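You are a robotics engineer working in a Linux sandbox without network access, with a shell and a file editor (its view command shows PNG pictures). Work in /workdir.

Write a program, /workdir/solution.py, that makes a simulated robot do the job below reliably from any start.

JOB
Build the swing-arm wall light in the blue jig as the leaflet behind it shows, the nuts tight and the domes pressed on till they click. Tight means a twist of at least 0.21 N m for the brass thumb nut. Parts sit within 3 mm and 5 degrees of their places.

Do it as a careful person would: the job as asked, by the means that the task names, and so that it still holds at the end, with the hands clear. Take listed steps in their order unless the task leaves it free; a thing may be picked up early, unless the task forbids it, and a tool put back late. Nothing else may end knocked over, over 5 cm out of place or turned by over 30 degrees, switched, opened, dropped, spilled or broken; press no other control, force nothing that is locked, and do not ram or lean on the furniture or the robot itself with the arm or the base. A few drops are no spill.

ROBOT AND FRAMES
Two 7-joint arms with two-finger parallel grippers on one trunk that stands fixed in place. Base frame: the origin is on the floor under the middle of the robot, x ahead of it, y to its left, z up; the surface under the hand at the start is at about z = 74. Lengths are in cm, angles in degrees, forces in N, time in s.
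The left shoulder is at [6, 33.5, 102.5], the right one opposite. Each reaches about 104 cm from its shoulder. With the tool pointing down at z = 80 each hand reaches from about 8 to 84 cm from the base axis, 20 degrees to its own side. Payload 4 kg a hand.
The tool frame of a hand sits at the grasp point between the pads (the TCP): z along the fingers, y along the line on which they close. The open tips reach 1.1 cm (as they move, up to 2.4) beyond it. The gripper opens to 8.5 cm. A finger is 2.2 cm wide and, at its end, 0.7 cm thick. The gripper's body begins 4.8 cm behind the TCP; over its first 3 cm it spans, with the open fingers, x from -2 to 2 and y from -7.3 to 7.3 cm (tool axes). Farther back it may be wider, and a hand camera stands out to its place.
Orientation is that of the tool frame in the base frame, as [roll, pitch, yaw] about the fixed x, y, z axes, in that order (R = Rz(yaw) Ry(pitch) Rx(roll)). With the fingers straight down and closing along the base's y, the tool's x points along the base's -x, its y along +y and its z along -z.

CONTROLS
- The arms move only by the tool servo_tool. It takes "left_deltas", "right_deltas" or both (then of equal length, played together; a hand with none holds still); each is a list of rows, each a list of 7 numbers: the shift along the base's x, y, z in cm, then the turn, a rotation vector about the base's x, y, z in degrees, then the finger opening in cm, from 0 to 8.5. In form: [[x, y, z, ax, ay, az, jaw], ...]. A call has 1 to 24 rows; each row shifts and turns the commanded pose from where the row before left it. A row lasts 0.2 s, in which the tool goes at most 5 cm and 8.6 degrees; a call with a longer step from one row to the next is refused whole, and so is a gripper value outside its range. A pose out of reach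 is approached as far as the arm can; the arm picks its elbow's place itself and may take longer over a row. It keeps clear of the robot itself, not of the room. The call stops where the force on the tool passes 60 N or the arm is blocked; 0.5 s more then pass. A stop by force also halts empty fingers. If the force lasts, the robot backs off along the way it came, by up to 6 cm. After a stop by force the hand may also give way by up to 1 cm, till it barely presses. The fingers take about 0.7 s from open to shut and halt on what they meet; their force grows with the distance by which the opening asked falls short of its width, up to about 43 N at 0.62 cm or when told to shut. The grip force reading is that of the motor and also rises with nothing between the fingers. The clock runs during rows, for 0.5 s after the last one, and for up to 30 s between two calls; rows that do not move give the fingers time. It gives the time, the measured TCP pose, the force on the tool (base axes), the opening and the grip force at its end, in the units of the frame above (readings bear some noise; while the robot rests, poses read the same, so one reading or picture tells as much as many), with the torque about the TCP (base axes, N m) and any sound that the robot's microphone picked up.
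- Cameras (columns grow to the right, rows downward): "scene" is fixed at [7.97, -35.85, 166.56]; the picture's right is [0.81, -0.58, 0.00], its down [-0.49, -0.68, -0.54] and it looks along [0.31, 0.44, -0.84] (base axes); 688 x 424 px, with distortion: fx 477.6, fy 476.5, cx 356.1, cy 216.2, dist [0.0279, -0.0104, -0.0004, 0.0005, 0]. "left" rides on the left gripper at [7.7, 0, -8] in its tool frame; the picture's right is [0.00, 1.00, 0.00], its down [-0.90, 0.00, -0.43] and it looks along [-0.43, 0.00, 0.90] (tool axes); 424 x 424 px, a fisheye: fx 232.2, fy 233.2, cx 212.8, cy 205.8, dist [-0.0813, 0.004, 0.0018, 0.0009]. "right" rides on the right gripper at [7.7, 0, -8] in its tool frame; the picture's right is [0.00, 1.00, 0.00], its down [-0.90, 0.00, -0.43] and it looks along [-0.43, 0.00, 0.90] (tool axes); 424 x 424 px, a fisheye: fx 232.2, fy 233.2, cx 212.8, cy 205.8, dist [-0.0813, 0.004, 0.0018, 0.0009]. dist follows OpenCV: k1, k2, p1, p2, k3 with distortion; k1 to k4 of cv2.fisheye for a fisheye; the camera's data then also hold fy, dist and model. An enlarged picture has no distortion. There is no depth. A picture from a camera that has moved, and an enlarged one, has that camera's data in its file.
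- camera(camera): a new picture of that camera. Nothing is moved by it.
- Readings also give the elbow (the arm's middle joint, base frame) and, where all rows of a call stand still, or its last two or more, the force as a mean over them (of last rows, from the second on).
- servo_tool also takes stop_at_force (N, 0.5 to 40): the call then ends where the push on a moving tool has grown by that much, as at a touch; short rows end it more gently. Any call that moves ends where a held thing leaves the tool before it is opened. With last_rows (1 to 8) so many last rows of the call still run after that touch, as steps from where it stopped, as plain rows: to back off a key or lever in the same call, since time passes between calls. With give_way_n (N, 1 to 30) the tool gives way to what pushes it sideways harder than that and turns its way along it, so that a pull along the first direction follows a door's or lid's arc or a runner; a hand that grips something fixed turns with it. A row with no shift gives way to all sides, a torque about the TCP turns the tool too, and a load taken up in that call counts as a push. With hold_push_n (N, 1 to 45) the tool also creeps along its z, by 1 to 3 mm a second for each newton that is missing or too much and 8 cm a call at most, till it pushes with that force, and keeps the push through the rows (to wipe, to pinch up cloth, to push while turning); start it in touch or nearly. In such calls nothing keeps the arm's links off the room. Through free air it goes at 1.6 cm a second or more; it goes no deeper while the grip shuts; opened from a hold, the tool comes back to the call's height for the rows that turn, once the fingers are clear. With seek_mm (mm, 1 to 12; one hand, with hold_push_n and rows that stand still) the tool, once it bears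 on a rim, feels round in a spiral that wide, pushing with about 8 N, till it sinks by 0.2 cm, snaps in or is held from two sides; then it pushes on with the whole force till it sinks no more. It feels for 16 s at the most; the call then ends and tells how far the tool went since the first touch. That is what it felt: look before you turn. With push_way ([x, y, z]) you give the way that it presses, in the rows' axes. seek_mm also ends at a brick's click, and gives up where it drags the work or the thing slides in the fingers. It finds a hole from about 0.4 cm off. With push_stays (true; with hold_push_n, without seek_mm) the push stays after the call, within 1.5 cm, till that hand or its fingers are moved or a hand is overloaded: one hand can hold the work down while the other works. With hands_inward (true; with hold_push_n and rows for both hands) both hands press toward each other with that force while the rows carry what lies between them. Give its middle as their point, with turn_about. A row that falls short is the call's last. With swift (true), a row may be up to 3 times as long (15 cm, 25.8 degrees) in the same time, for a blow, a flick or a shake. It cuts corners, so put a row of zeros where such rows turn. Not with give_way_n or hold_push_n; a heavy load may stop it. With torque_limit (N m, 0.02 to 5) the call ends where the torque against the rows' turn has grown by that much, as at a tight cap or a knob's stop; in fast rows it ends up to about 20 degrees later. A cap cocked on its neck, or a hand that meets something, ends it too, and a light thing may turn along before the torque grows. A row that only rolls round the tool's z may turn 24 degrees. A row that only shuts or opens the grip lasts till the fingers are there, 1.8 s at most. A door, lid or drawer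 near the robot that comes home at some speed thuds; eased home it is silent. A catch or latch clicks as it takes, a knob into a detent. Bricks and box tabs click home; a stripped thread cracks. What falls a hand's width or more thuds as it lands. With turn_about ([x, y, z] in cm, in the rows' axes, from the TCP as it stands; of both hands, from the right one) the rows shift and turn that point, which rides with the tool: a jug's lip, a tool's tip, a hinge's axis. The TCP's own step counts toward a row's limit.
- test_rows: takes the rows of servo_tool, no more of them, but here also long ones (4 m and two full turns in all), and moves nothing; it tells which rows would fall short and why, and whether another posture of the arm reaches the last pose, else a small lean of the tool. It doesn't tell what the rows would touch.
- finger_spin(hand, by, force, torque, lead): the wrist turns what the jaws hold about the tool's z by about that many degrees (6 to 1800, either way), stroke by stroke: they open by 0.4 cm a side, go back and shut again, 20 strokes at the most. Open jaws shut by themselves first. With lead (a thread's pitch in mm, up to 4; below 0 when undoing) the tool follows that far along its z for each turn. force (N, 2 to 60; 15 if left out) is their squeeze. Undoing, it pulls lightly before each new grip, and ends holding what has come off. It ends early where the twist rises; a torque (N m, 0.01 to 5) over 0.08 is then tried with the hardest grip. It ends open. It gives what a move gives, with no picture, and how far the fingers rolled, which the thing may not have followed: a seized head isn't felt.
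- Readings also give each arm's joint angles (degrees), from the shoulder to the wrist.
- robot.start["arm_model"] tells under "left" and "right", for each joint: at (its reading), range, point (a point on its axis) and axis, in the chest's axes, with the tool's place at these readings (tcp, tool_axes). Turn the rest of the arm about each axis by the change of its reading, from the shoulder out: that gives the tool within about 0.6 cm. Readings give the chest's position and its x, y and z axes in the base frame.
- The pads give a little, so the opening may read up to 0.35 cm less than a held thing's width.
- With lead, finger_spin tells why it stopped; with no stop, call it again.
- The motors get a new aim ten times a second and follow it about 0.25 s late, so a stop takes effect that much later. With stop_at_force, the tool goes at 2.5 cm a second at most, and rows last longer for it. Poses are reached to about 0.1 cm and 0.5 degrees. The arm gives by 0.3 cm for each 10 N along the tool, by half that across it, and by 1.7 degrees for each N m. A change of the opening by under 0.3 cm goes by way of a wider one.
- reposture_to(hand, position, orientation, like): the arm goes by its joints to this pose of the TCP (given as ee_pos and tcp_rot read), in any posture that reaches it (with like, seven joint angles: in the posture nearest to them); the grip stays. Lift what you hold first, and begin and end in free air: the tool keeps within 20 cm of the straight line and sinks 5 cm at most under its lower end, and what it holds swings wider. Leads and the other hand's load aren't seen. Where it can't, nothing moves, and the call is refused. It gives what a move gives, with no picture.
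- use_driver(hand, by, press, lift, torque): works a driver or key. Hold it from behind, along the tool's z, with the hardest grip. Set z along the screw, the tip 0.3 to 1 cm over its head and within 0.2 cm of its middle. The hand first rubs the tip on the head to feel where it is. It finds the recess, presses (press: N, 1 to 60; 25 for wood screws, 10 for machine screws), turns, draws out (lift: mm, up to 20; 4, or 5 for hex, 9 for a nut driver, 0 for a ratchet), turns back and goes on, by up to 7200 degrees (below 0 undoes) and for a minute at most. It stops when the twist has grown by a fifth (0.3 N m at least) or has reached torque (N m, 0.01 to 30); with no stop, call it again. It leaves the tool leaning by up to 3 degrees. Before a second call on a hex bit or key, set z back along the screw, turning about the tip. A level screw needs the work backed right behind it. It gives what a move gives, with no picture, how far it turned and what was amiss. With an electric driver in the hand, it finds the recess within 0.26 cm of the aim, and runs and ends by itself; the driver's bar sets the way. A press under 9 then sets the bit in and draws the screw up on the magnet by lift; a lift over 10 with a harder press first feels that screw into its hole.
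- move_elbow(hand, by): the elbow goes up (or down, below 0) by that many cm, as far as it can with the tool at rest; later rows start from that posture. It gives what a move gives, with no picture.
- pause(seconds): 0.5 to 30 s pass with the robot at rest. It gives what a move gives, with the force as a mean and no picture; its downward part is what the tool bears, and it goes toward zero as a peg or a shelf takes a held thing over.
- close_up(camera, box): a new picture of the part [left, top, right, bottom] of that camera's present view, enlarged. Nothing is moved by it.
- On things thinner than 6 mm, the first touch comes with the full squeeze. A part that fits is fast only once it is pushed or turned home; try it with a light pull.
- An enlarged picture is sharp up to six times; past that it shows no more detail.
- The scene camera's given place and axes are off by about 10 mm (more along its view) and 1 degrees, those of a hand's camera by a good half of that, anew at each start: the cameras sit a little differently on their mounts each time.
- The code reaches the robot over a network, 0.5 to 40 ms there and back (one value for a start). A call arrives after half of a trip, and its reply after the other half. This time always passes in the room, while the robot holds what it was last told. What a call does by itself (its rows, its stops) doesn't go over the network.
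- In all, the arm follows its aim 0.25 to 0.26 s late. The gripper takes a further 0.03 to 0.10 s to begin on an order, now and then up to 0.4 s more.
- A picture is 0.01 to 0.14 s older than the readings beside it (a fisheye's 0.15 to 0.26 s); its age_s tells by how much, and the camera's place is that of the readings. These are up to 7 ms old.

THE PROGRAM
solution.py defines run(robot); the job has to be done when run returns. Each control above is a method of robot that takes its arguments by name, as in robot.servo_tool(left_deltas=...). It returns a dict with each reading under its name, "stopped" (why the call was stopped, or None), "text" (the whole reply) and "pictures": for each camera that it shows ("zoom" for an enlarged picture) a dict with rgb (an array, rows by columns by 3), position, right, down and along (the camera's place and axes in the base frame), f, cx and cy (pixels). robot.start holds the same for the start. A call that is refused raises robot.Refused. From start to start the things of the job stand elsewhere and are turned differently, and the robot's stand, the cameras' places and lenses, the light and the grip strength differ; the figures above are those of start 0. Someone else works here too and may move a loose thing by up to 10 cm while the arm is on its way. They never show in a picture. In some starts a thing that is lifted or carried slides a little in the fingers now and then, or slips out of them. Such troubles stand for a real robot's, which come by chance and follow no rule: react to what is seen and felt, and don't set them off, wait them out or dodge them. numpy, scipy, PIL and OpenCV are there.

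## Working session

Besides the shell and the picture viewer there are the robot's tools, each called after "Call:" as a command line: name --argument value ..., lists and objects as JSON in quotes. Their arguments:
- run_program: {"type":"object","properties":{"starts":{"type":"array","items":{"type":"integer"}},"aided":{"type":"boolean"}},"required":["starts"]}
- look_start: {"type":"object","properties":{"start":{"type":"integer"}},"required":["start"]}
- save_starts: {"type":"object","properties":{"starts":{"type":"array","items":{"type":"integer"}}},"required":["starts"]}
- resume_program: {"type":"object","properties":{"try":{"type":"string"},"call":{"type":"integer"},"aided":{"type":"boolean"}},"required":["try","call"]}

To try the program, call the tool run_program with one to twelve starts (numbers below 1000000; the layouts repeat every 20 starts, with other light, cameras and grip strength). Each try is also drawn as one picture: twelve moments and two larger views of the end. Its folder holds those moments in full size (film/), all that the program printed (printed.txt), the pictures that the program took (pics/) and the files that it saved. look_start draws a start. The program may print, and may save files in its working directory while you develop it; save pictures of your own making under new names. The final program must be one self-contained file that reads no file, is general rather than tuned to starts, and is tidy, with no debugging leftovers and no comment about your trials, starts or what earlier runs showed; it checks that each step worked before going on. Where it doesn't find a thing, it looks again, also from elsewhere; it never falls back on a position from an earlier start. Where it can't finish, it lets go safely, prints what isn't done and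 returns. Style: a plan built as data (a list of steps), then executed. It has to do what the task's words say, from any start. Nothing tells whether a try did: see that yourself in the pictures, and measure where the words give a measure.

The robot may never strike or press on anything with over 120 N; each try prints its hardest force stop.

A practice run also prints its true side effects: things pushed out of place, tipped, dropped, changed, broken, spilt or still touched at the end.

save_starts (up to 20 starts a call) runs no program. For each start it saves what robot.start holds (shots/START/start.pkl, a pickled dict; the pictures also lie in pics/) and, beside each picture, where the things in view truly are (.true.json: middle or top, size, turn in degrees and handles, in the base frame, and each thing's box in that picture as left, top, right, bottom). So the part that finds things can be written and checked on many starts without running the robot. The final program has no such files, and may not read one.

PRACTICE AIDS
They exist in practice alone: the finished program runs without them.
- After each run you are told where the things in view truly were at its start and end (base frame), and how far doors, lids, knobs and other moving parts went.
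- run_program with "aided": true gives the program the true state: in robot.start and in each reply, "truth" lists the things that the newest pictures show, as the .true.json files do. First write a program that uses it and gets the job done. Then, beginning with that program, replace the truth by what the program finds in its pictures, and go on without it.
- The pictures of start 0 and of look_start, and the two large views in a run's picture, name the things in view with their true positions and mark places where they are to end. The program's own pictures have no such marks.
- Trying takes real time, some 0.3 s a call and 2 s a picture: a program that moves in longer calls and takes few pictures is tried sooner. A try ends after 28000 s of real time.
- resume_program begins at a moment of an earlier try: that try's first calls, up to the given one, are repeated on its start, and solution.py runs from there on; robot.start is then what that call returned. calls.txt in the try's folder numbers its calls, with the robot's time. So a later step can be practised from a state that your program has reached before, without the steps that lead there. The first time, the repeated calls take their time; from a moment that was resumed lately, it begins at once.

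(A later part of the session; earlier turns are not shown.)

```bash
cd /workdir; cat src/d_hand.py src/e_cell.py
```

```text
# ---------------------------------------------------------------- hands

DOWN = np.diag([-1.0, 1.0, -1.0])
CAMERA = pose((7.7, 0, -8), turn((0, -25.47, 0)) @ turn((0, 0, 90)))
WIDE_OPEN, CLEAR_HEIGHT = 8.5, 11.8


class Trouble(Exception):
    """Something did not go as planned."""


class OutOfReach(Trouble):
    """The arm came to the end of a joint's range, or too near to the robot itself."""


def tool_axes(yaw, lean=(0, 0, 0)):
    """Fingers down, turned by yaw about the vertical, then leaned by a level rotation vector."""
    return turn(lean) @ turn(yaw * Z) @ DOWN


def yaw_and_lean(axes):
    lean = turn_onto(-Z, axes[:, 2])
    return heading((turn(-lean) @ axes @ DOWN)[:, 0]), lean


def tip_depth(opening):
    """How far the fingertips reach beyond the TCP."""
    return np.sqrt(5.71 ** 2 - (3.76 - (WIDE_OPEN - opening) / 2) ** 2) - 3.24


class Hand:
    def __init__(self, cell, name, side):
        self.cell, self.name, self.side = cell, name, side
        self.shoulder = np.array(cell.robot.start["arm_model"][name]["point"][1]) + cell.reading["chest position"]
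        self.lens = cell.robot.start["pictures"][name]
        self.mount, self.wood = np.zeros(6), None
        self.jaw = WIDE_OPEN
        self.aim = self.tool
        self.load = self.site = self.hold = None

    def read(self, what):
        return self.cell.reading[f"{self.name}_{what}"]

    @property
    def tool(self):
        return pose(self.read("ee_pos"), Rotation.from_euler("xyz", self.read("tcp_rot"), degrees=True).as_matrix())

    def easy_yaw(self, place):
        """The yaw at which the last joint stands in the middle of its range."""
        return heading(place - self.shoulder) + 180 * self.side

    def wrist_turn(self, frame):
        return wrapped(yaw_and_lean(frame[:3, :3])[0] - self.easy_yaw(frame[:3, 3]))

    def aimed_yaw(self):
        """The yaw of the aim, counted the way round that the last joint has gone."""
        guess = self.easy_yaw(self.aim[:3, 3]) - self.side * self.read("joint angles")[6]
        return guess + wrapped(yaw_and_lean(self.aim[:3, :3])[0] - guess)

    def may_reach(self, frame):
        """A quick test of reach and of the joints' ranges."""
        wrist = frame[:3, 3] - 30.95 * frame[:3, 2] - self.shoulder
        reach, level = norm(wrist), norm(wrist[:2])
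        if not (26 < reach < 71.5 and level > 14 and wrist[0] > 8):
            return False
        rise = np.arctan2(wrist[2], level) - np.arccos((reach ** 2 + 31.4 ** 2 - 42.1 ** 2) / (2 * reach * 31.4))
        return angle_between(np.r_[unit(wrist[:2]) * np.cos(rise), np.sin(rise)], frame[:3, 2]) < 110

    @property
    def twisted(self):
        """Whether the shoulder stands the other way round, where its first joint soon comes to its end."""
        first, second = self.read("joint angles")[:2]
        return abs(first) > 90 or second < -15

    def poses_through(self, frames, stride, swing=8.4):
        """Poses along straight lines from the aim; the wrist turns the way round that its last joint allows."""
        poses, yaw, lean = [self.aim], self.aimed_yaw(), yaw_and_lean(self.aim[:3, :3])[1]
        for frame in frames:
            new_yaw, new_lean = yaw_and_lean(frame[:3, :3])
            here, easy = poses[-1][:3, 3], self.easy_yaw(frame[:3, 3])
            new_yaw = yaw + wrapped(new_yaw - yaw)
            if abs(new_yaw - easy) > (180 if abs(new_yaw - yaw) > 20 else 200):
                new_yaw = easy + wrapped(new_yaw - easy)
            shift, spin, bend = frame[:3, 3] - here, new_yaw - yaw, new_lean - lean
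            count = int(np.ceil(max(norm(shift) / stride, (abs(spin) + norm(bend)) / swing) - 1e-6))
            poses += [pose(here + k * shift, tool_axes(yaw + k * spin, lean + k * bend))
                      for k in np.linspace(0, 1, count + 1)[1:]]
            yaw, lean = new_yaw, new_lean
        return poses

    def rows_through(self, frames, stride, swing=8.4):
        poses = self.poses_through(frames, stride, swing)
        return [np.r_[b[:3, 3] - a[:3, 3], turn_vector(b[:3, :3] @ a[:3, :3].T), self.jaw].tolist()
                for a, b in zip(poses, poses[1:])]

    def can_go(self, *frames):
        rows = self.rows_through(frames, 50, 60)[:24]
        with contextlib.suppress(Trouble):
            return "fall short" not in self.cell.call("test_rows", **{f"{self.name}_deltas": rows})["text"]
        return False

    def play(self, rows, **options):
        """Runs the rows; tells whether the force or torque that the options name ended them."""
        for first in range(0, len(rows), 24):
            batch = rows[first:first + 24]
            stop = self.cell.call("servo_tool", **{f"{self.name}_deltas": batch}, **options)["stopped"]
            for row in batch:
                self.aim = pose(self.aim[:3, 3] + row[:3], turn(row[3:6]) @ self.aim[:3, :3])
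            shift, swing = self.error(self.aim)
            short = norm(shift) > 1.5 or norm(swing) > 4
            if stop or short:
                self.aim = self.tool
                dbg("   short:", self.name, shift, swing, self.read("joint angles"), notes(self.cell.reading)[:150])  #D
            if self.load is not None and (self.read("opening") < 0.3 or "left the tool" in str(stop)):
                kind, self.load = self.load.kind, None
                raise Trouble(f"the {kind} has slipped out of the fingers")
            if stop and not options:
                raise Trouble(stop)
            if stop or (short and "torque_limit" in options):
                return True
            if short:
                raise OutOfReach(f"the {self.name} hand fell short")
        return False

    def error(self, frame):
        tool = self.tool
        return frame[:3, 3] - tool[:3, 3], turn_vector(frame[:3, :3] @ tool[:3, :3].T)

    def move(self, *frames, stride=4.8):
        self.play(self.rows_through(frames, stride))

    def travel(self, goal):
        """Up, across and down: the empty hand goes over all parts, a load just clears what stands on its way."""
        shift, swing = self.error(goal)
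        if self.load is None and norm(shift[:2]) < 1.5 and norm(swing) < 8:
            return self.move(goal)
        poses = np.array(self.poses_through([goal], 4.2 if self.load is None else 2.5))
        heights, count = poses[:, 2, 3].copy(), np.arange(len(poses))
        if self.load is None:
            lowest = np.array([apply(frame, gripper(self.jaw).corners)[:, 2].min() for frame in poses])
            needed = heights + np.maximum(self.cell.jig[2, 3] + CLEAR_HEIGHT - lowest, 0)
        else:
            body = np.vstack([gripper(self.read("opening")).points, apply(self.hold, self.load.shape.points)])
            points = np.array([apply(frame, body) for frame in poses])
            needed = heights + (self.cell.skyline(points) - points[..., 2]).max(1) + 1.5 + self.load.shape.radius / 4
            needed[[0, -1]] = np.maximum(needed, heights)[[0, -1]]
        poses[:, 2, 3] = (needed - 2.0 * np.abs(count - count[:, None])).max(1)
        return self.move(*poses, goal, stride=4.8 if self.load is None else 3.5)

    def unwind(self, frame):
        """Goes to that pose by the joints, into the usual posture with the elbow up."""
        like = [-self.side * heading(frame[:3, 3] - self.shoulder), 20, 0, 90, 0, 70, -self.side * self.wrist_turn(frame)]
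        angles = Rotation.from_matrix(frame[:3, :3]).as_euler("xyz", degrees=True)
        self.cell.call("reposture_to", hand=self.name, position=frame[:3, 3].tolist(), orientation=angles.tolist(),
                       like=[float(angle) for angle in like])
        self.aim = self.tool

    def settle(self, frame, within=0.06, heights=(0,)):
        """Goes to a pose close by, through these heights over it; each step takes out the error left by the last."""
        self.move(shifted(frame, heights[0] * Z), stride=2.0)
        for height in (*heights[1:], 0, 0, 0):
            shift, swing = self.error(shifted(frame, height * Z))
            if norm(shift * [1, 1, 0.4]) < within and norm(swing) < 0.5:
                break
            shift *= [0.7, 0.7, 1.0 if shift[2] < -0.15 else 0.7]
            self.move(pose(self.aim[:3, 3] + shift, turn(0.7 * swing) @ self.aim[:3, :3]))
        dbg("   settled", *self.error(frame))  #D

    def feel(self, way, distance, force, stride=0.3):
        """Goes that far, the last bit slowly, or till it meets something; tells how far it got."""
        start = self.tool[:3, 3]
        slow = min(distance, 0.9)
        count = int(np.ceil((distance - slow) / stride))
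        steps = [(distance - slow) / max(count, 1)] * count + [slow / 6] * 6
        self.play([[*(step * way), 0, 0, 0, self.jaw] for step in steps], stop_at_force=force)
        return (self.tool[:3, 3] - start) @ way

    def roll(self, to, **options):
        """Turns the upright tool till the wrist's turn is that angle; tells whether a torque stopped it."""
        by = self.easy_yaw(self.aim[:3, 3]) + to - self.aimed_yaw()
        count = int(np.ceil(abs(by) / 23.9))
        return self.play([[0, 0, 0, *(-by / count * self.aim[:3, 2]), self.jaw] for _ in range(count)], **options)

    def set_jaw(self, opening):
        self.jaw = float(np.clip(opening, 0, WIDE_OPEN))
        self.play([[0, 0, 0, 0, 0, 0, self.jaw]])

    def viewpoint(self, point, distance, wrist=0.0, lean=(0, 0, 0), off=15.0):
        """The tool's pose with the camera that far from the point, which lies off degrees from the fingers' line."""
        axes = tool_axes(self.easy_yaw(point) + wrist, lean)
        return pose(point - axes @ (CAMERA[:3, 3] + distance * turn(-off * Y)[:, 2]), axes)

    def look_from(self, frame, points=None, margin=1.0):
        """A view from that pose, or from as near to it as the arm comes."""
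        self.jaw = WIDE_OPEN
        with contextlib.suppress(OutOfReach):
            self.travel(frame)
        return self.picture(points, margin)

    def picture(self, points=None, margin=1.0):
        """A new view, enlarged so that it just holds the points; the whole picture if none are given."""
        self.cell.call("pause", seconds=0.5)
        if points is None:
            shot = self.cell.call("camera", camera=self.name)["pictures"][self.name]
        else:
            whole = View(self.lens, self)
            whole.given = self.tool @ CAMERA
            pixels = whole.project(points)
            pad = margin * whole.scale(np.mean(points, axis=0))
            low, high = np.maximum(pixels.min(0) - pad, 8), np.minimum(pixels.max(0) + pad, whole.size - 8)
            if (high - low).min() < 8:
                return self.picture()
            half = max((high - low).max() / 2, 34)
            middle = np.clip((low + high) / 2, half, whole.size - half)
            window = [int(round(value)) for value in (*(middle - half), *(middle + half))]
            shot = self.cell.call("close_up", camera=self.name, box=window)["pictures"]["zoom"]
        view = View(shot, self)
        view.tool = pose(self.tool[:3, 3], view.given[:3, :3] @ CAMERA[:3, :3].T)
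        view.given = view.tool @ CAMERA
        view.blockers = [(gripper(self.read("opening")), view.tool)]
        keep_view(self, view, shot)  #D
        return view


@functools.lru_cache(maxsize=None)
def gripper_at(tenths):
    half, tip = tenths / 20, tip_depth(tenths / 10)
    solids = [box((-2, 2), (-3.8, 3.8), (-7.8, -4.8)), box((-3.8, 3.8), (-3.8, 3.8), (-16, -7.8)),
              box((-4.6, 4.6), (-4.6, 4.6), (-35, -16)), box((3.8, 10.5), (-2.5, 2.5), (-13, -8.3))]
    for side in (-1, 1):
        solids.append(box((-1.1, 1.1), (side * half, side * (half + 0.75)), (tip - 3.8, tip)))
        solids.append(np.array([(x * wide, side * y, z) for x in (-1, 1) for wide, y, z in (
            (1.1, half + 0.75, tip - 1.0), (1.4, half + 2.4, tip - 4.2), (2.0, half + 3.1, tip - 6.5),
            (2.0, min(half + 4.5, 7.3), -7.8), (2.0, 1.0, -7.8), (2.0, max(half - 1.6, 0.3), tip - 6.0),
            (1.4, half, tip - 3.8))]))
    return Shape([(BLACK, solid) for solid in solids], spacing=0.6)


def gripper(opening):
    return gripper_at(int(round(10 * np.clip(opening, 0, WIDE_OPEN))))


# ---------------------------------------------------------------- the work place


def spot_jig(views, height):
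    """How well the jig's blue plate shows, and the jig's rough pose."""
    step = 0.5
    xs, ys = np.arange(10, 100, step), np.arange(-70, 70, step)
    cells = np.stack([*np.meshgrid(xs, ys, indexing="ij"), np.full((len(xs), len(ys)), height)], -1)
    votes, count = np.zeros(cells.shape[:2]), np.zeros(cells.shape[:2])
    for view in views:
        pixels = view.project(cells)
        light, _, yellow = np.moveaxis(view.sample(pixels), -1, 0)
        seen = view.inside(pixels) & view.unblocked(cells.reshape(-1, 3)).reshape(light.shape)
        weight = seen / norm(cells - view.eye) ** 4
        votes += weight * np.clip((-yellow - 9) / 5, -1, 1)
        count += weight
    blue = (votes / np.maximum(count, 1e-12)).astype(np.float32)
    plate = JIG.solids[0]
    middle, half = plate.mean(0) * [1, 1, 0], np.ptp(plate, axis=0)[:2] / 2
    offsets = np.stack(np.meshgrid(*[np.arange(-26, 26.1, step)] * 2, indexing="ij"), -1)
    best = (-1.0, None, None)
    for yaw in range(-90, 90, 2):
        outside = (np.abs(offsets @ turn(yaw * Z)[:2, :2]) - half).max(-1)
        inner, outer = outside < 0, (outside >= 0) & (outside < 2.5)
        match = cv2.filter2D(blue, -1, (inner / inner.sum() - outer / outer.sum()) / 2, borderType=cv2.BORDER_CONSTANT)
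        best = max(best, (match.max(), yaw, cells.reshape(-1, 3)[match.argmax()]), key=lambda entry: entry[0])
    score, yaw, place = best
    return score, pose(place - PLATE_TOP * Z, turn(yaw * Z)) @ pose(-middle)


def adjust(views, mounts, frame, edges_of, tolerance):
    """One step that brings the cameras' mounts and the jig's level pose into line with the pictures."""
    found = [(view, edges) for view in views if (edges := edges_of(view, frame)) is not None]
    before = np.array(mounts)

    def moved(step):
        for mount, value in zip(mounts, before + step[4:].reshape(-1, 6)):
            mount[:] = value
        return nudged(frame, np.r_[step[:3], 0, 0, step[3]])

    def errors(step):
        jig = moved(step)
        return np.concatenate([misfit(view, edges, jig) for view, edges in found])

    weights = np.concatenate([edges.strength * 12 / len(edges.points) for _, edges in found])
    stiffness = np.r_[np.full(4, 0.01), np.tile([4, 4, 1, 4, 4, 4], len(mounts))]
    return moved(solve(errors, weights, stiffness, np.r_[np.zeros(4), before.ravel()], tolerance))


def grid(xs, ys, step):
    return np.array(list(itertools.product(np.arange(*xs, step), np.arange(*ys, step), [0.0])))


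TABLE_HEIGHT = 74.0
# the wrist's turn and the tool's lean; the camera's distance, the angle off the fingers and the radius shown
CALIBRATION_LOOKS = [(-130, 0, 30, 8, 11), (-70, 28, 21, 22, 7), (-10, 0, 19, -5, 7),
                     (60, -28, 21, 22, 7), (125, 0, 24, 25, 9)]
# the wrist's turn, the spots that the left hand looks at, and the area searched (x, y in the jig's frame)
SURVEYS = [(-90, [(0, 13), (-15, 12), (-17, 38), (1, 41)], ((-30, 14), (-56, 56))),
           (10, [(-3, 24), (2, 4), (-22, 4), (-24, 28), (-22, 54), (2, 54)], ((-34, 24), (-72, 72)))]
SURE = 0.6


class Cell:
    """The robot, and what it knows of the things before it."""

    def __init__(self, robot):
        self.robot, self.reading = robot, dict(robot.start)
        self.hands = [Hand(self, "left", 1), Hand(self, "right", -1)]
        self.jig, self.loose, self.placed, self.setbacks, self.clicks = None, [], {}, [], 0

    def call(self, control, **arguments):
        try:
            reply = getattr(self.robot, control)(**arguments)
        except self.robot.Refused as why:
            raise Trouble(f"{control} was refused ({why})") from why
        if "time" in reply:
            self.reading = reply
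        self.clicks += "snap" in reply["text"] or "click" in reply["text"]
        if "heard" in reply["text"]: dbg("   sound", notes(reply)[:100])  #D
        return reply

    def find_jig(self):
        views = []
        for hand in self.hands:
            views.append(View(hand.lens, hand))
            views[-1].blockers = [(gripper(hand.read("opening")), hand.tool)]
        for x in (50, 38, 62, None):
            score, self.jig = spot_jig(views, TABLE_HEIGHT + BOARD_HEIGHT + PLATE_TOP)
            if score > 0.6:
                return
            if x is None:
                raise Trouble("the blue jig is not to be seen")
            for hand in self.hands:
                point = np.array([x, 22.0 * hand.side, TABLE_HEIGHT])
                views.append(hand.look_from(hand.viewpoint(point, 40, -90 * hand.side)))

    def calibrate(self):
        """Each hand looks at its end of the jig from all round; that gives its camera's mount and the jig's pose."""
        views, patch = [], {hand: np.r_[POCKETS[hand.name], 3.0] + 2.0 * X for hand in self.hands}
        for hand in self.hands:
            self.make_room_for(hand)
            point = apply(self.jig, patch[hand])
            across = unit((point - hand.shoulder) * [1, 1, 0]) * hand.side
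            for wrist, lean, distance, off, radius in CALIBRATION_LOOKS:
                frames = [hand.viewpoint(point, distance, wrist * hand.side, lean * share * across, off)
                          for share in (1.0, 0.7, 0.4, 0.0)]
                views.append(hand.look_from(next(filter(hand.may_reach, frames), frames[-1]), [point], radius))
        mounts = [hand.mount for hand in self.hands]
        for reach, tolerance in ((3, 1.0), (2, 0.5), (1, 0.2), (1, 0.1)):
            self.jig = adjust(views, mounts, self.jig,
                              lambda view, jig: match_patch(view, JIG, jig, reach, patch[view.hand], 5.5), tolerance)
        for reach in (0.2, 0.15, 0.15, 0.1, 0.1, 0.1, 0.07, 0.07, 0.07):
            self.jig = adjust(views, mounts, self.jig, lambda view, jig: find_edges(view, JIG, jig, reach), reach / 2.5)
        for hand in self.hands:
            hand.wood = self.wood_colour([view for view in views if view.hand is hand])
        scores = [agreement([view], JIG, self.jig) for view in views]
        dbg("jig", self.jig[:3, 3], heading(self.jig[:3, 0]), *mounts, np.array(scores))  #D
        if np.mean(scores) < 0.3:
            raise Trouble("the pictures of the jig do not agree")

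    def wood_colour(self, views):
        points = grid((-22, 9), (-39, 40), 1.0)
        points = apply(self.jig, points[JIG.gap(points) > 1.5])
        pixels = [view.project(points) for view in views]
        pixels = [seen[view.inside(seen)].round().astype(int) for view, seen in zip(views, pixels)]
        return np.median(np.vstack([view.rgb[seen[:, 1], seen[:, 0]] for view, seen in zip(views, pixels)]), axis=0)

    def park(self, hand):
        place = hand.shoulder + [38, 14 * hand.side, 0]
        rest = pose(place, tool_axes(hand.easy_yaw(place) - 70 * hand.side))
        if hand.twisted or (norm(hand.error(rest)[0]) > 2 and not hand.can_go(rest)):
            with contextlib.suppress(OutOfReach):
                hand.move(shifted(hand.aim, max(place[2] - hand.aim[2, 3], 0) * Z))
            with contextlib.suppress(Trouble):
                hand.unwind(rest)
        if norm(hand.error(rest)[0]) > 2:
            with contextlib.suppress(OutOfReach):
                hand.travel(rest)

    def other(self, hand):
        return next(other for other in self.hands if other is not hand)

    def make_room_for(self, hand):
        """Takes the other hand out of the way, and this one out of an awkward posture."""
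        self.park(self.other(hand))
        if hand.twisted:
            self.park(hand)

    def look_over(self, wrist, spots):
        views = []
        for hand in sorted(self.hands, key=lambda hand: hand.aim[2, 3]):
            self.make_room_for(hand)
            for x, y in spots:
                point = apply(self.jig, (x, y * hand.side, 0))
                views.append(hand.look_from(hand.viewpoint(point, 35, wrist * hand.side, off=8), [point], 17))
            hand.wood = self.wood_colour(views[-len(spots):])
        return views

    def survey(self):
        """Finds the parts that are not built in yet; for missing ones it tries odd poses, then looks from elsewhere."""
        wanted = missing = Counter(slot.kind for slot in SLOTS if slot not in self.placed)
        views, found, sure = [], [], []
        for (wrist, spots, area), rests in itertools.product(SURVEYS, (USUAL_RESTS, ODD_RESTS)):
            if not missing:
                break
            layers = [self.ground(grid(*area, 0.5))]
            if rests is USUAL_RESTS:
                views += self.look_over(wrist, spots)
            else:
                layers += [apply(self.jig, grid((-12, 12), (-24, 24), 0.5) + height * Z) for height in (3, 5, 7)]
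            built = [part for part in self.placed.values() if part.kind != "nut"
                     or agreement(views, part.shape, part.frame, self.around(part)) > 0.35]
            found += find_parts(views, {kind: rests[kind] for kind in missing}, layers, built + sure)
            found = distinct(found, views, built)
            sure = [part for part in found if part.quality > SURE]
            missing = wanted - Counter(part.kind for part in sure)
            dbg("   missing", dict(missing), "%.0f" % _time.process_time())  #D
        self.loose = [part for kind in wanted for part in [part for part in found if part.kind == kind][:wanted[kind]]]
        for part in self.loose:
            self.level(part, views)
        dbg("survey", *("%s %.2f %s %.0f;" % (p.kind, p.quality, p.middle.round(1), tilt(p.frame)) for p in self.loose))  #D
        check_survey(self)  #D

    def level(self, part, views):
        """A part that seems to lie flat on what is under it is taken to do just that, if the views agree."""
        frame = pose(part.frame[:3, 3], turn(turn_onto(part.frame[:3, 2], Z)) @ part.frame[:3, :3])
        floor = self.ground(apply(inverse(self.jig), [part.middle]) * [1, 1, 0])[0, 2]
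        error = frame[2, 3] + part.shape.corners[:, 2].min() - floor
        if part.kind not in SLOPES and tilt(part.frame) < (2 if part.kind == "arm" else 6) and abs(error) < 1.5:
            others = self.around(part)
            frame = fit(views, part.shape, shifted(frame, -error * Z), (0.6, 0.6, 0.005, 0.02, 0.02, 6), (0.6, *FINE),
                        others=others)
            flat, free = (agreement(views, part.shape, either, others) for either in (frame, part.frame))
            if flat > free - (0.3 if error < 0.45 else 0.05):
                part.frame = frame

    def ground(self, spots):
        """The places on the table, the board, the jig's plate or a peg at these spots of the jig's frame."""
        raised = np.minimum(JIG.gap(spots + 0.5 * Z), PEGS.gap(spots + 0.5 * Z)) < 0
        height = np.where(raised, PLATE_TOP, np.where(BOARD.gap(spots - 0.5 * Z) < 0, 0, -BOARD_HEIGHT))
        return apply(self.jig, spots + height[:, None] * Z)

    def skyline(self, points):
        """The height of the highest known thing within a few cm of each point."""
        def cells(places):
            index = np.clip(np.round(2 * (places - self.jig[:3, 3])) + 200, 0, 399).astype(int)
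            return index[..., 0], index[..., 1]
        tops = np.vstack([apply(frame, shape.points) for shape, frame in self.things() if shape is not TABLE])
        field = np.full((400, 400), self.jig[2, 3] + PLATE_TOP)
        np.maximum.at(field, cells(tops), tops[:, 2])
        return cv2.dilate(field, cv2.getStructuringElement(cv2.MORPH_ELLIPSE, (11, 11)))[cells(points)]

    def over_jig(self, points):
        return JIG.gap(apply(inverse(self.jig), points) * [1, 1, 0] + 0.5 * Z).min() < 0

    def things(self, *but):
        """The shapes and poses of all that is known to stand here."""
        parts = [part for part in [*self.loose, *self.placed.values()] if not any(part is other for other in but)]
        return [(shape, self.jig) for shape in (JIG, PEGS, BOARD, TABLE)] + [(part.shape, part.frame) for part in parts]

    def around(self, part, *but):
        """What may hide a bit of this part."""
        return [(shape, frame) for shape, frame in self.things(part, *but) if shape not in (BOARD, TABLE)
                and norm(apply(frame, shape.middle) - part.middle) < shape.radius + part.shape.radius + 6]


def collides(tool, opening, things, margin):
    """Whether the gripper at that pose, or within the margin to its sides, would meet any of the things."""
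    shape = gripper(opening)
    sideways = margin * np.array([(1, 1, 0), (1, -1, 0), (-1, 1, 0), (-1, -1, 0)])
    points = apply(tool, (shape.points[:, None] + sideways).reshape(-1, 3))
    for thing, frame in things:
        local = apply(inverse(frame), points)
        local = local[((local > thing.corners.min(0) - 0.1) & (local < thing.corners.max(0) + 0.1)).all(1)]
        if len(local) and (thing.gap(local).min() < 0.05
                           or shape.gap(apply(inverse(tool) @ frame, thing.points[::2])).min() < 0.05):
            return True
    return False
```

```bash
cd /workdir; cat src/f_grips.py; cat src/h_plan.py
```

```text
# ---------------------------------------------------------------- choosing a part, a hand and a grip

# The fingers close on `width` at `point` of the part, and their tips go past it by one of the overlaps. The tool may
# be turned by the spins about the part's z, by the rolls about its x, and by the pitches about the line of closing.
Site = namedtuple("Site", "width point overlaps spins rolls pitches")
ANY_SPIN, SOME_ROLL = range(0, 360, 15), (0, 10, -10, 20, -20, 32, -32)
SITES = {
    "pivot": Site(1.0, (0, 0, 4.6), (1.3,), ANY_SPIN, (0,), (0, 12, -12, 24, -24)),
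    "washer": Site(4.0, (0, 0, 0), (0.22, 0.09), ANY_SPIN, (0,), (0,)),
    "nut": Site(2.8, (0, 0, 0), (0.35,), ANY_SPIN, (0,), (0,)),
    "dome": Site(4.6, (0, 0, 0.6), (0.38,), ANY_SPIN, (0,), (0,)),
    "arm": Site(3.6, (1.5, 0, 0), (0.65,), (0, 180), (0,), (0,)),
    "lamp": Site(2.78, (4.15, 0, 0), (0.8, 0.4), (0, 180), SOME_ROLL, (0, 8, -8)),
    "bracket": Site(1.18, (3.85, 0, 0), (0.7, 0.35), (0, 180), SOME_ROLL, (0, 8, -8)),
}
# These will do to set a part down on a free spot, the right way up, but not to build it in.
EYE_SITES = [Site(4.6, (0, 0, 0), (0.6,), range(0, 360, 30), (0,), range(-75, 76, 15)),
             Site(1.72, (0, 0, 0), (0.6,), (0, 180), (90, -90), range(-90, 91, 15))]
ROUGH_SITES = {
    "pivot": [Site(1.0, (0, 0, 3.6), (0.8, 0.35), ANY_SPIN, (0,), range(-105, 106, 15))],
    "washer": [SITES["washer"]._replace(pitches=range(-90, 91, 15))],
    "nut": [SITES["nut"]._replace(overlaps=(0.6, 0.2), pitches=range(-90, 91, 15)),
            Site(1.3, (0, 0, 0), (0.7,), range(0, 360, 180), (90, -90), range(0, 360, 15))],
    "dome": [SITES["dome"]._replace(overlaps=(0.7, 0.35), pitches=range(-180, 180, 10))],
    "arm": [SITES["arm"]._replace(point=(x, 0, 0), pitches=(0, 15, -15)) for x in (1.5, -1.0, 4.0, -3.5)],
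    **{kind: [*(SITES[kind]._replace(point=(x, 0, 0), rolls=range(-120, 121, 12), pitches=(0, 20, -20))
                for x in places), *EYE_SITES]
       for kind, places in (("lamp", (4.15, 5.3, 6.4)), ("bracket", (3.85, 5.0, 6.0)))},
}
# A washer is so thin that the tips go on by this much more, even if they then scrape on what it lies on.
SCRAPE = {"washer": 0.2}
# A part that is let go at up to this tilt falls back into its usual rest.
SELF_RIGHTING = 42
Choice = namedtuple("Choice", "cost part hand site grip opening target", defaults=(None, None))


def seats(cell, slot):
    """The poses in which the part for this slot may end."""
    def centre(pocket):
        pivot = cell.placed.get(PIVOTS[pocket])
        place = apply(cell.jig, (*POCKETS[pocket], slot.height))
        return place if pivot is None or slot.kind == "pivot" else np.r_[pivot.frame[:2, 3], place[2]]

    ends = [centre(pocket) for pocket in slot.pockets]
    if slot.kind == "arm":
        yaws = [heading(ends[1] - ends[0])]
    elif slot.kind in SLOPES:
        yaws = [heading(apply(cell.jig, (*FORKS[slot.pockets[0]], 0)) - ends[0])]
    else:
        yaws = heading(cell.jig[:3, 0]) + np.arange(0, 360, 180 if slot.kind == "pivot" else 15)
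    return [pose(np.mean(ends, axis=0), turn(yaw * Z)) for yaw in yaws]


def lean_of(tool):
    return 180 - tilt(tool)


def from_below(grip):
    return lean_of(grip) > 160


def strain(hand, tool):
    """How awkward that pose is for the arm; infinite if it, or the way in to it, is out of reach."""
    if tool[2, 2] > -0.05 or not (hand.may_reach(tool) and hand.may_reach(shifted(tool, 10 * Z))):
        return np.inf
    stretch = norm(tool[:3, 3] - 30.95 * tool[:3, 2] - hand.shoulder)
    return (hand.wrist_turn(tool) / 135) ** 4 + (lean_of(tool) / 30) ** 2 + (stretch / 66) ** 8 + (28 / stretch) ** 8


@functools.lru_cache(maxsize=None)
def grips_at(site):
    """The tool's poses in the part's frame, each with its cost."""
    grips = []
    for overlap, roll, pitch, spin in itertools.product(site.overlaps, site.rolls, site.pitches, site.spins):
        axes = turn(roll * X) @ turn(spin * Z) @ DOWN @ turn(pitch * Y)
        grips.append((pose(site.point - (tip_depth(site.width) - overlap) * axes[:, 2], axes),
                      abs(pitch) / 30 + abs(roll) / 100 + 2 * site.overlaps.index(overlap)))
    return grips


def ways_to_grip(cell, parts, sites, most_lean=45):
    """All choices within the arms' reach. The earlier sites cost less; so do grips unlike those that have failed."""
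    options = []
    for (rank, site), hand, part in itertools.product(enumerate(sites), cell.hands, parts):
        for grip, cost in grips_at(site):
            tool = part.frame @ grip
            cost += strain(hand, tool) + rank / 2 + 4 * max(0.7 - part.quality, 0)
            cost += sum(penalty for other, failed, penalty in cell.setbacks if other is hand
                        and norm(tool[:3, 3] - failed[:3, 3]) < 2 and np.trace(tool[:3, :3] @ failed[:3, :3].T) > 2.87)
            if np.isfinite(cost) and lean_of(tool) < most_lean:
                options.append(Choice(cost, part, hand, site, grip))
    return options


def with_opening(cell, option):
    """The option with the widest useful opening at which the fingers can come in and close; None if they cannot."""
    tool, width, things = option.part.frame @ option.grip, option.site.width, cell.things(option.part)
    if collides(option.grip, width + 0.9, [(option.part.shape, pose())], 0):
        return None
    for margin, extra in ((0.4, 0.0), (0.1, 1.5)):
        if not (collides(tool, width, things, margin) or collides(tool @ pose(-10 * Z), WIDE_OPEN, things, margin)):
            for room in (2.0, 1.4, 0.9):
                if not any(collides(tool @ pose(-back * Z), width + room, things, margin) for back in (0, 1.5, 4)):
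                    return option._replace(cost=option.cost + extra + 2.0 - room, opening=width + room)
    return None


def cramped(tool, width, things):
    """Whether the fingers would have no room to let go there and draw back."""
    return any(collides(shifted(tool, 0.35 * Z) @ pose(-back * Z), width + 0.8, things, 0.05) for back in (0, 5))


def choose(cell, options, targets):
    """The best of the options for bringing a part to one of the targets; None if none will do."""
    best = None
    options = [option._replace(cost=option.cost + norm(option.part.middle - targets[0][:3, 3]) / 6)
               for option in options]
    for option in sorted(options, key=lambda option: option.cost):
        limit, things = np.inf if best is None else best.cost, cell.things(option.part)
        if option.cost >= limit:
            break
        ends = sorted(((strain(option.hand, target @ option.grip), target) for target in targets), key=lambda end: end[0])
        if option.cost + ends[0][0] < limit and (option := with_opening(cell, option)):
            best = next((option._replace(cost=option.cost + cost, target=target) for cost, target in ends
                         if option.cost + cost < limit and not cramped(target @ option.grip, option.site.width, things)),
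                        best)
    return best


def in_reach(cell, choice):
    """Asks the robot whether the arm can go the whole way; if not, that grip is not considered again."""
    start, end = choice.part.frame @ choice.grip, choice.target @ choice.grip
    cell.make_room_for(choice.hand)
    if choice.hand.can_go(start @ pose(-10 * Z), start, shifted(start, 5 * Z), shifted(end, 9 * Z), end):
        return True
    dbg("   out of reach", choice.hand.name, start[:3, 3], end[:3, 3], cell.robot.last_text[:200])  #D
    cell.setbacks.append((choice.hand, start, np.inf))
    return False


def free_rests(cell, part, on_plate):
    """Poses in which the part would rest by itself on the board, or also on the jig's plate; roomy, near ones first."""
    spots, rests = grid((-19, 7), (-36, 37), 2.0), []
    for yaw in range(0, 360, 30):
        axes = turn(yaw * Z) @ turn(SLOPES.get(part.kind, 0) * Y)
        corners = (part.shape.corners - part.shape.middle) @ axes.T
        outline = corners[ConvexHull(corners[:, :2]).vertices[::3]] * [1, 1, 0]
        offsets = np.vstack([outline * share for share in (1.15, 0.7, 0.35)])
        places = cell.ground((spots[:, None] + offsets).reshape(-1, 3)).reshape(len(spots), -1, 3)
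        level = (np.ptp(places[..., 2], axis=1) < 0.01) & (on_plate | (places[:, 0, 2] < cell.jig[2, 3] + 0.5))
        things = [(shape, frame) for shape, frame in cell.things(part) if shape not in (BOARD, TABLE)]
        gaps = np.min([shape.gap(apply(inverse(frame), places[level].reshape(-1, 3) + height * Z))
                       for shape, frame in things for height in (1.3, 3.5, 5.5)], axis=0).reshape(level.sum(), -1)
        rests += [(norm(place - part.middle) / 8 - min(gap, 4),
                   pose(place - corners[:, 2].min() * Z, cell.jig[:3, :3] @ axes) @ pose(-part.shape.middle))
                  for place, gap in zip(cell.ground(spots[level]), gaps.min(1)) if gap > 1.2]
    return [rest for _, rest in sorted(rests, key=lambda entry: entry[0])]


def set_down_at(cell, option, rest, most_tilt):
    """The option with a target over that rest, tilted if that spares the tool some lean; None if it cannot be done."""
    shape, middle = option.part.shape, pose(apply(rest, option.part.shape.middle))
    upright = turn_onto((rest @ option.grip)[:3, 2], -Z)
    target = middle @ pose(axes=turn(np.clip(norm(upright) - 20, 0, most_tilt) * unit(upright))) @ inverse(middle) @ rest
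    lowest = min(apply(target, shape.corners)[:, 2].min(),
                 apply(target @ option.grip, gripper(option.site.width + 1.1).corners)[:, 2].min() - 0.1)
    target = shifted(target, (apply(rest, shape.corners)[:, 2].min() - lowest) * Z)
    tool = target @ option.grip
    if strain(option.hand, tool) < 3 + (lean_of(tool) / 30) ** 2:
        if not cramped(tool, option.site.width + 0.6, cell.things(option.part)):
            return option._replace(target=target)
    return None


def relays(cell, part, targets, on_plate):
    """Ways to move the part to a free spot: first those that right it for the way to a target, then any other."""
    def lean_left(option):
        return max(lean_of(option.grip) - SELF_RIGHTING, 0)

    options = [option._replace(cost=option.cost + (lean_left(option) / 30) ** 2)
               for option in ways_to_grip(cell, [part], ROUGH_SITES[part.kind], most_lean=85)
               if tilt(part.frame) < 125 or from_below(option.grip)]
    rests = free_rests(cell, part, on_plate)[:300]
    for most_tilt in (SELF_RIGHTING, 180):
        ranked = sorted((option for option in options if most_tilt == 180 or lean_left(option) < 86),
                        key=lambda option: option.cost if most_tilt < 180 else lean_of(part.frame @ option.grip))
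        free = sorted(itertools.islice(filter(None, (with_opening(cell, option) for option in ranked)), 12),
                      key=lambda option: option.cost)
        for rest in rests if free else []:
            choice = next(filter(None, (set_down_at(cell, option, rest, most_tilt) for option in free)), None)
            if choice and choose(cell, ways_to_grip(cell, [Part(part.kind, rest)], [SITES[part.kind]]), targets):
                yield choice


# ---------------------------------------------------------------- the plan, as on the leaflet

Slot = namedtuple("Slot", "kind pockets height")
Step = namedtuple("Step", "action slot")
PIVOTS = {pocket: Slot("pivot", (pocket,), 2.68) for pocket in ("right", "left", "middle")}
PLAN = [
    *(Step(put_on, slot) for slot in PIVOTS.values()),
    Step(put_on, Slot("arm", ("left", "middle"), 4.18)),
    Step(put_on, Slot("lamp", ("right",), 4.18)),
    *(Step(put_on, Slot("washer", (pocket,), 5.28)) for pocket in PIVOTS),
    Step(put_on, Slot("bracket", ("left",), 6.38)),
    Step(put_on, Slot("arm", ("right", "middle"), 6.38)),
    *(Step(action, Slot("nut", (pocket,), 7.93)) for pocket in PIVOTS for action in (put_on, tighten)),
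    *(Step(action, Slot("dome", (pocket,), 7.49)) for pocket in PIVOTS for action in (put_on, press)),
]
SLOTS = list(dict.fromkeys(step.slot for step in PLAN))
TRIES_PER_STEP, MOST_SECONDS = 7, 6000
MOST_SECONDS = 2700  #D


def steps_left(cell):
    return [step for step in PLAN
            if step.slot not in cell.placed or (step.action is not put_on and not cell.placed[step.slot].fast)]


def work(cell):
    failures, unsure = Counter(), False
    while (steps := steps_left(cell)) and failures[steps[0]] < TRIES_PER_STEP and cell.reading["time"] < MOST_SECONDS:
        step = steps[0]
        save_state(cell)  #D
        try:
            if unsure:
                take_stock(cell, {*cell.placed, *(failed.slot for failed in failures)})
            else:
                step.action(cell, step.slot)
            unsure = False
        except Trouble as why:
            print(f"{describe(step)}: {why}")
            dbg("TROUBLE", describe(step), why)  #D
            failures[step] += 1
            unsure = True


def describe(step):
    return f"{step.action.__name__.replace('_', ' ')} the {step.slot.kind} ({' and '.join(step.slot.pockets)})"


def run(robot):
    cell = Cell(robot)
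    try:
        cell.find_jig()
        cell.calibrate()
        cell.survey()
        work(cell)
    except Trouble as why:
        print(why)
    for action, hand in itertools.product((free_hand, Cell.park), cell.hands):
        with contextlib.suppress(Trouble):
            action(cell, hand)
    for step in steps_left(cell):
        print("not done:", describe(step))
```

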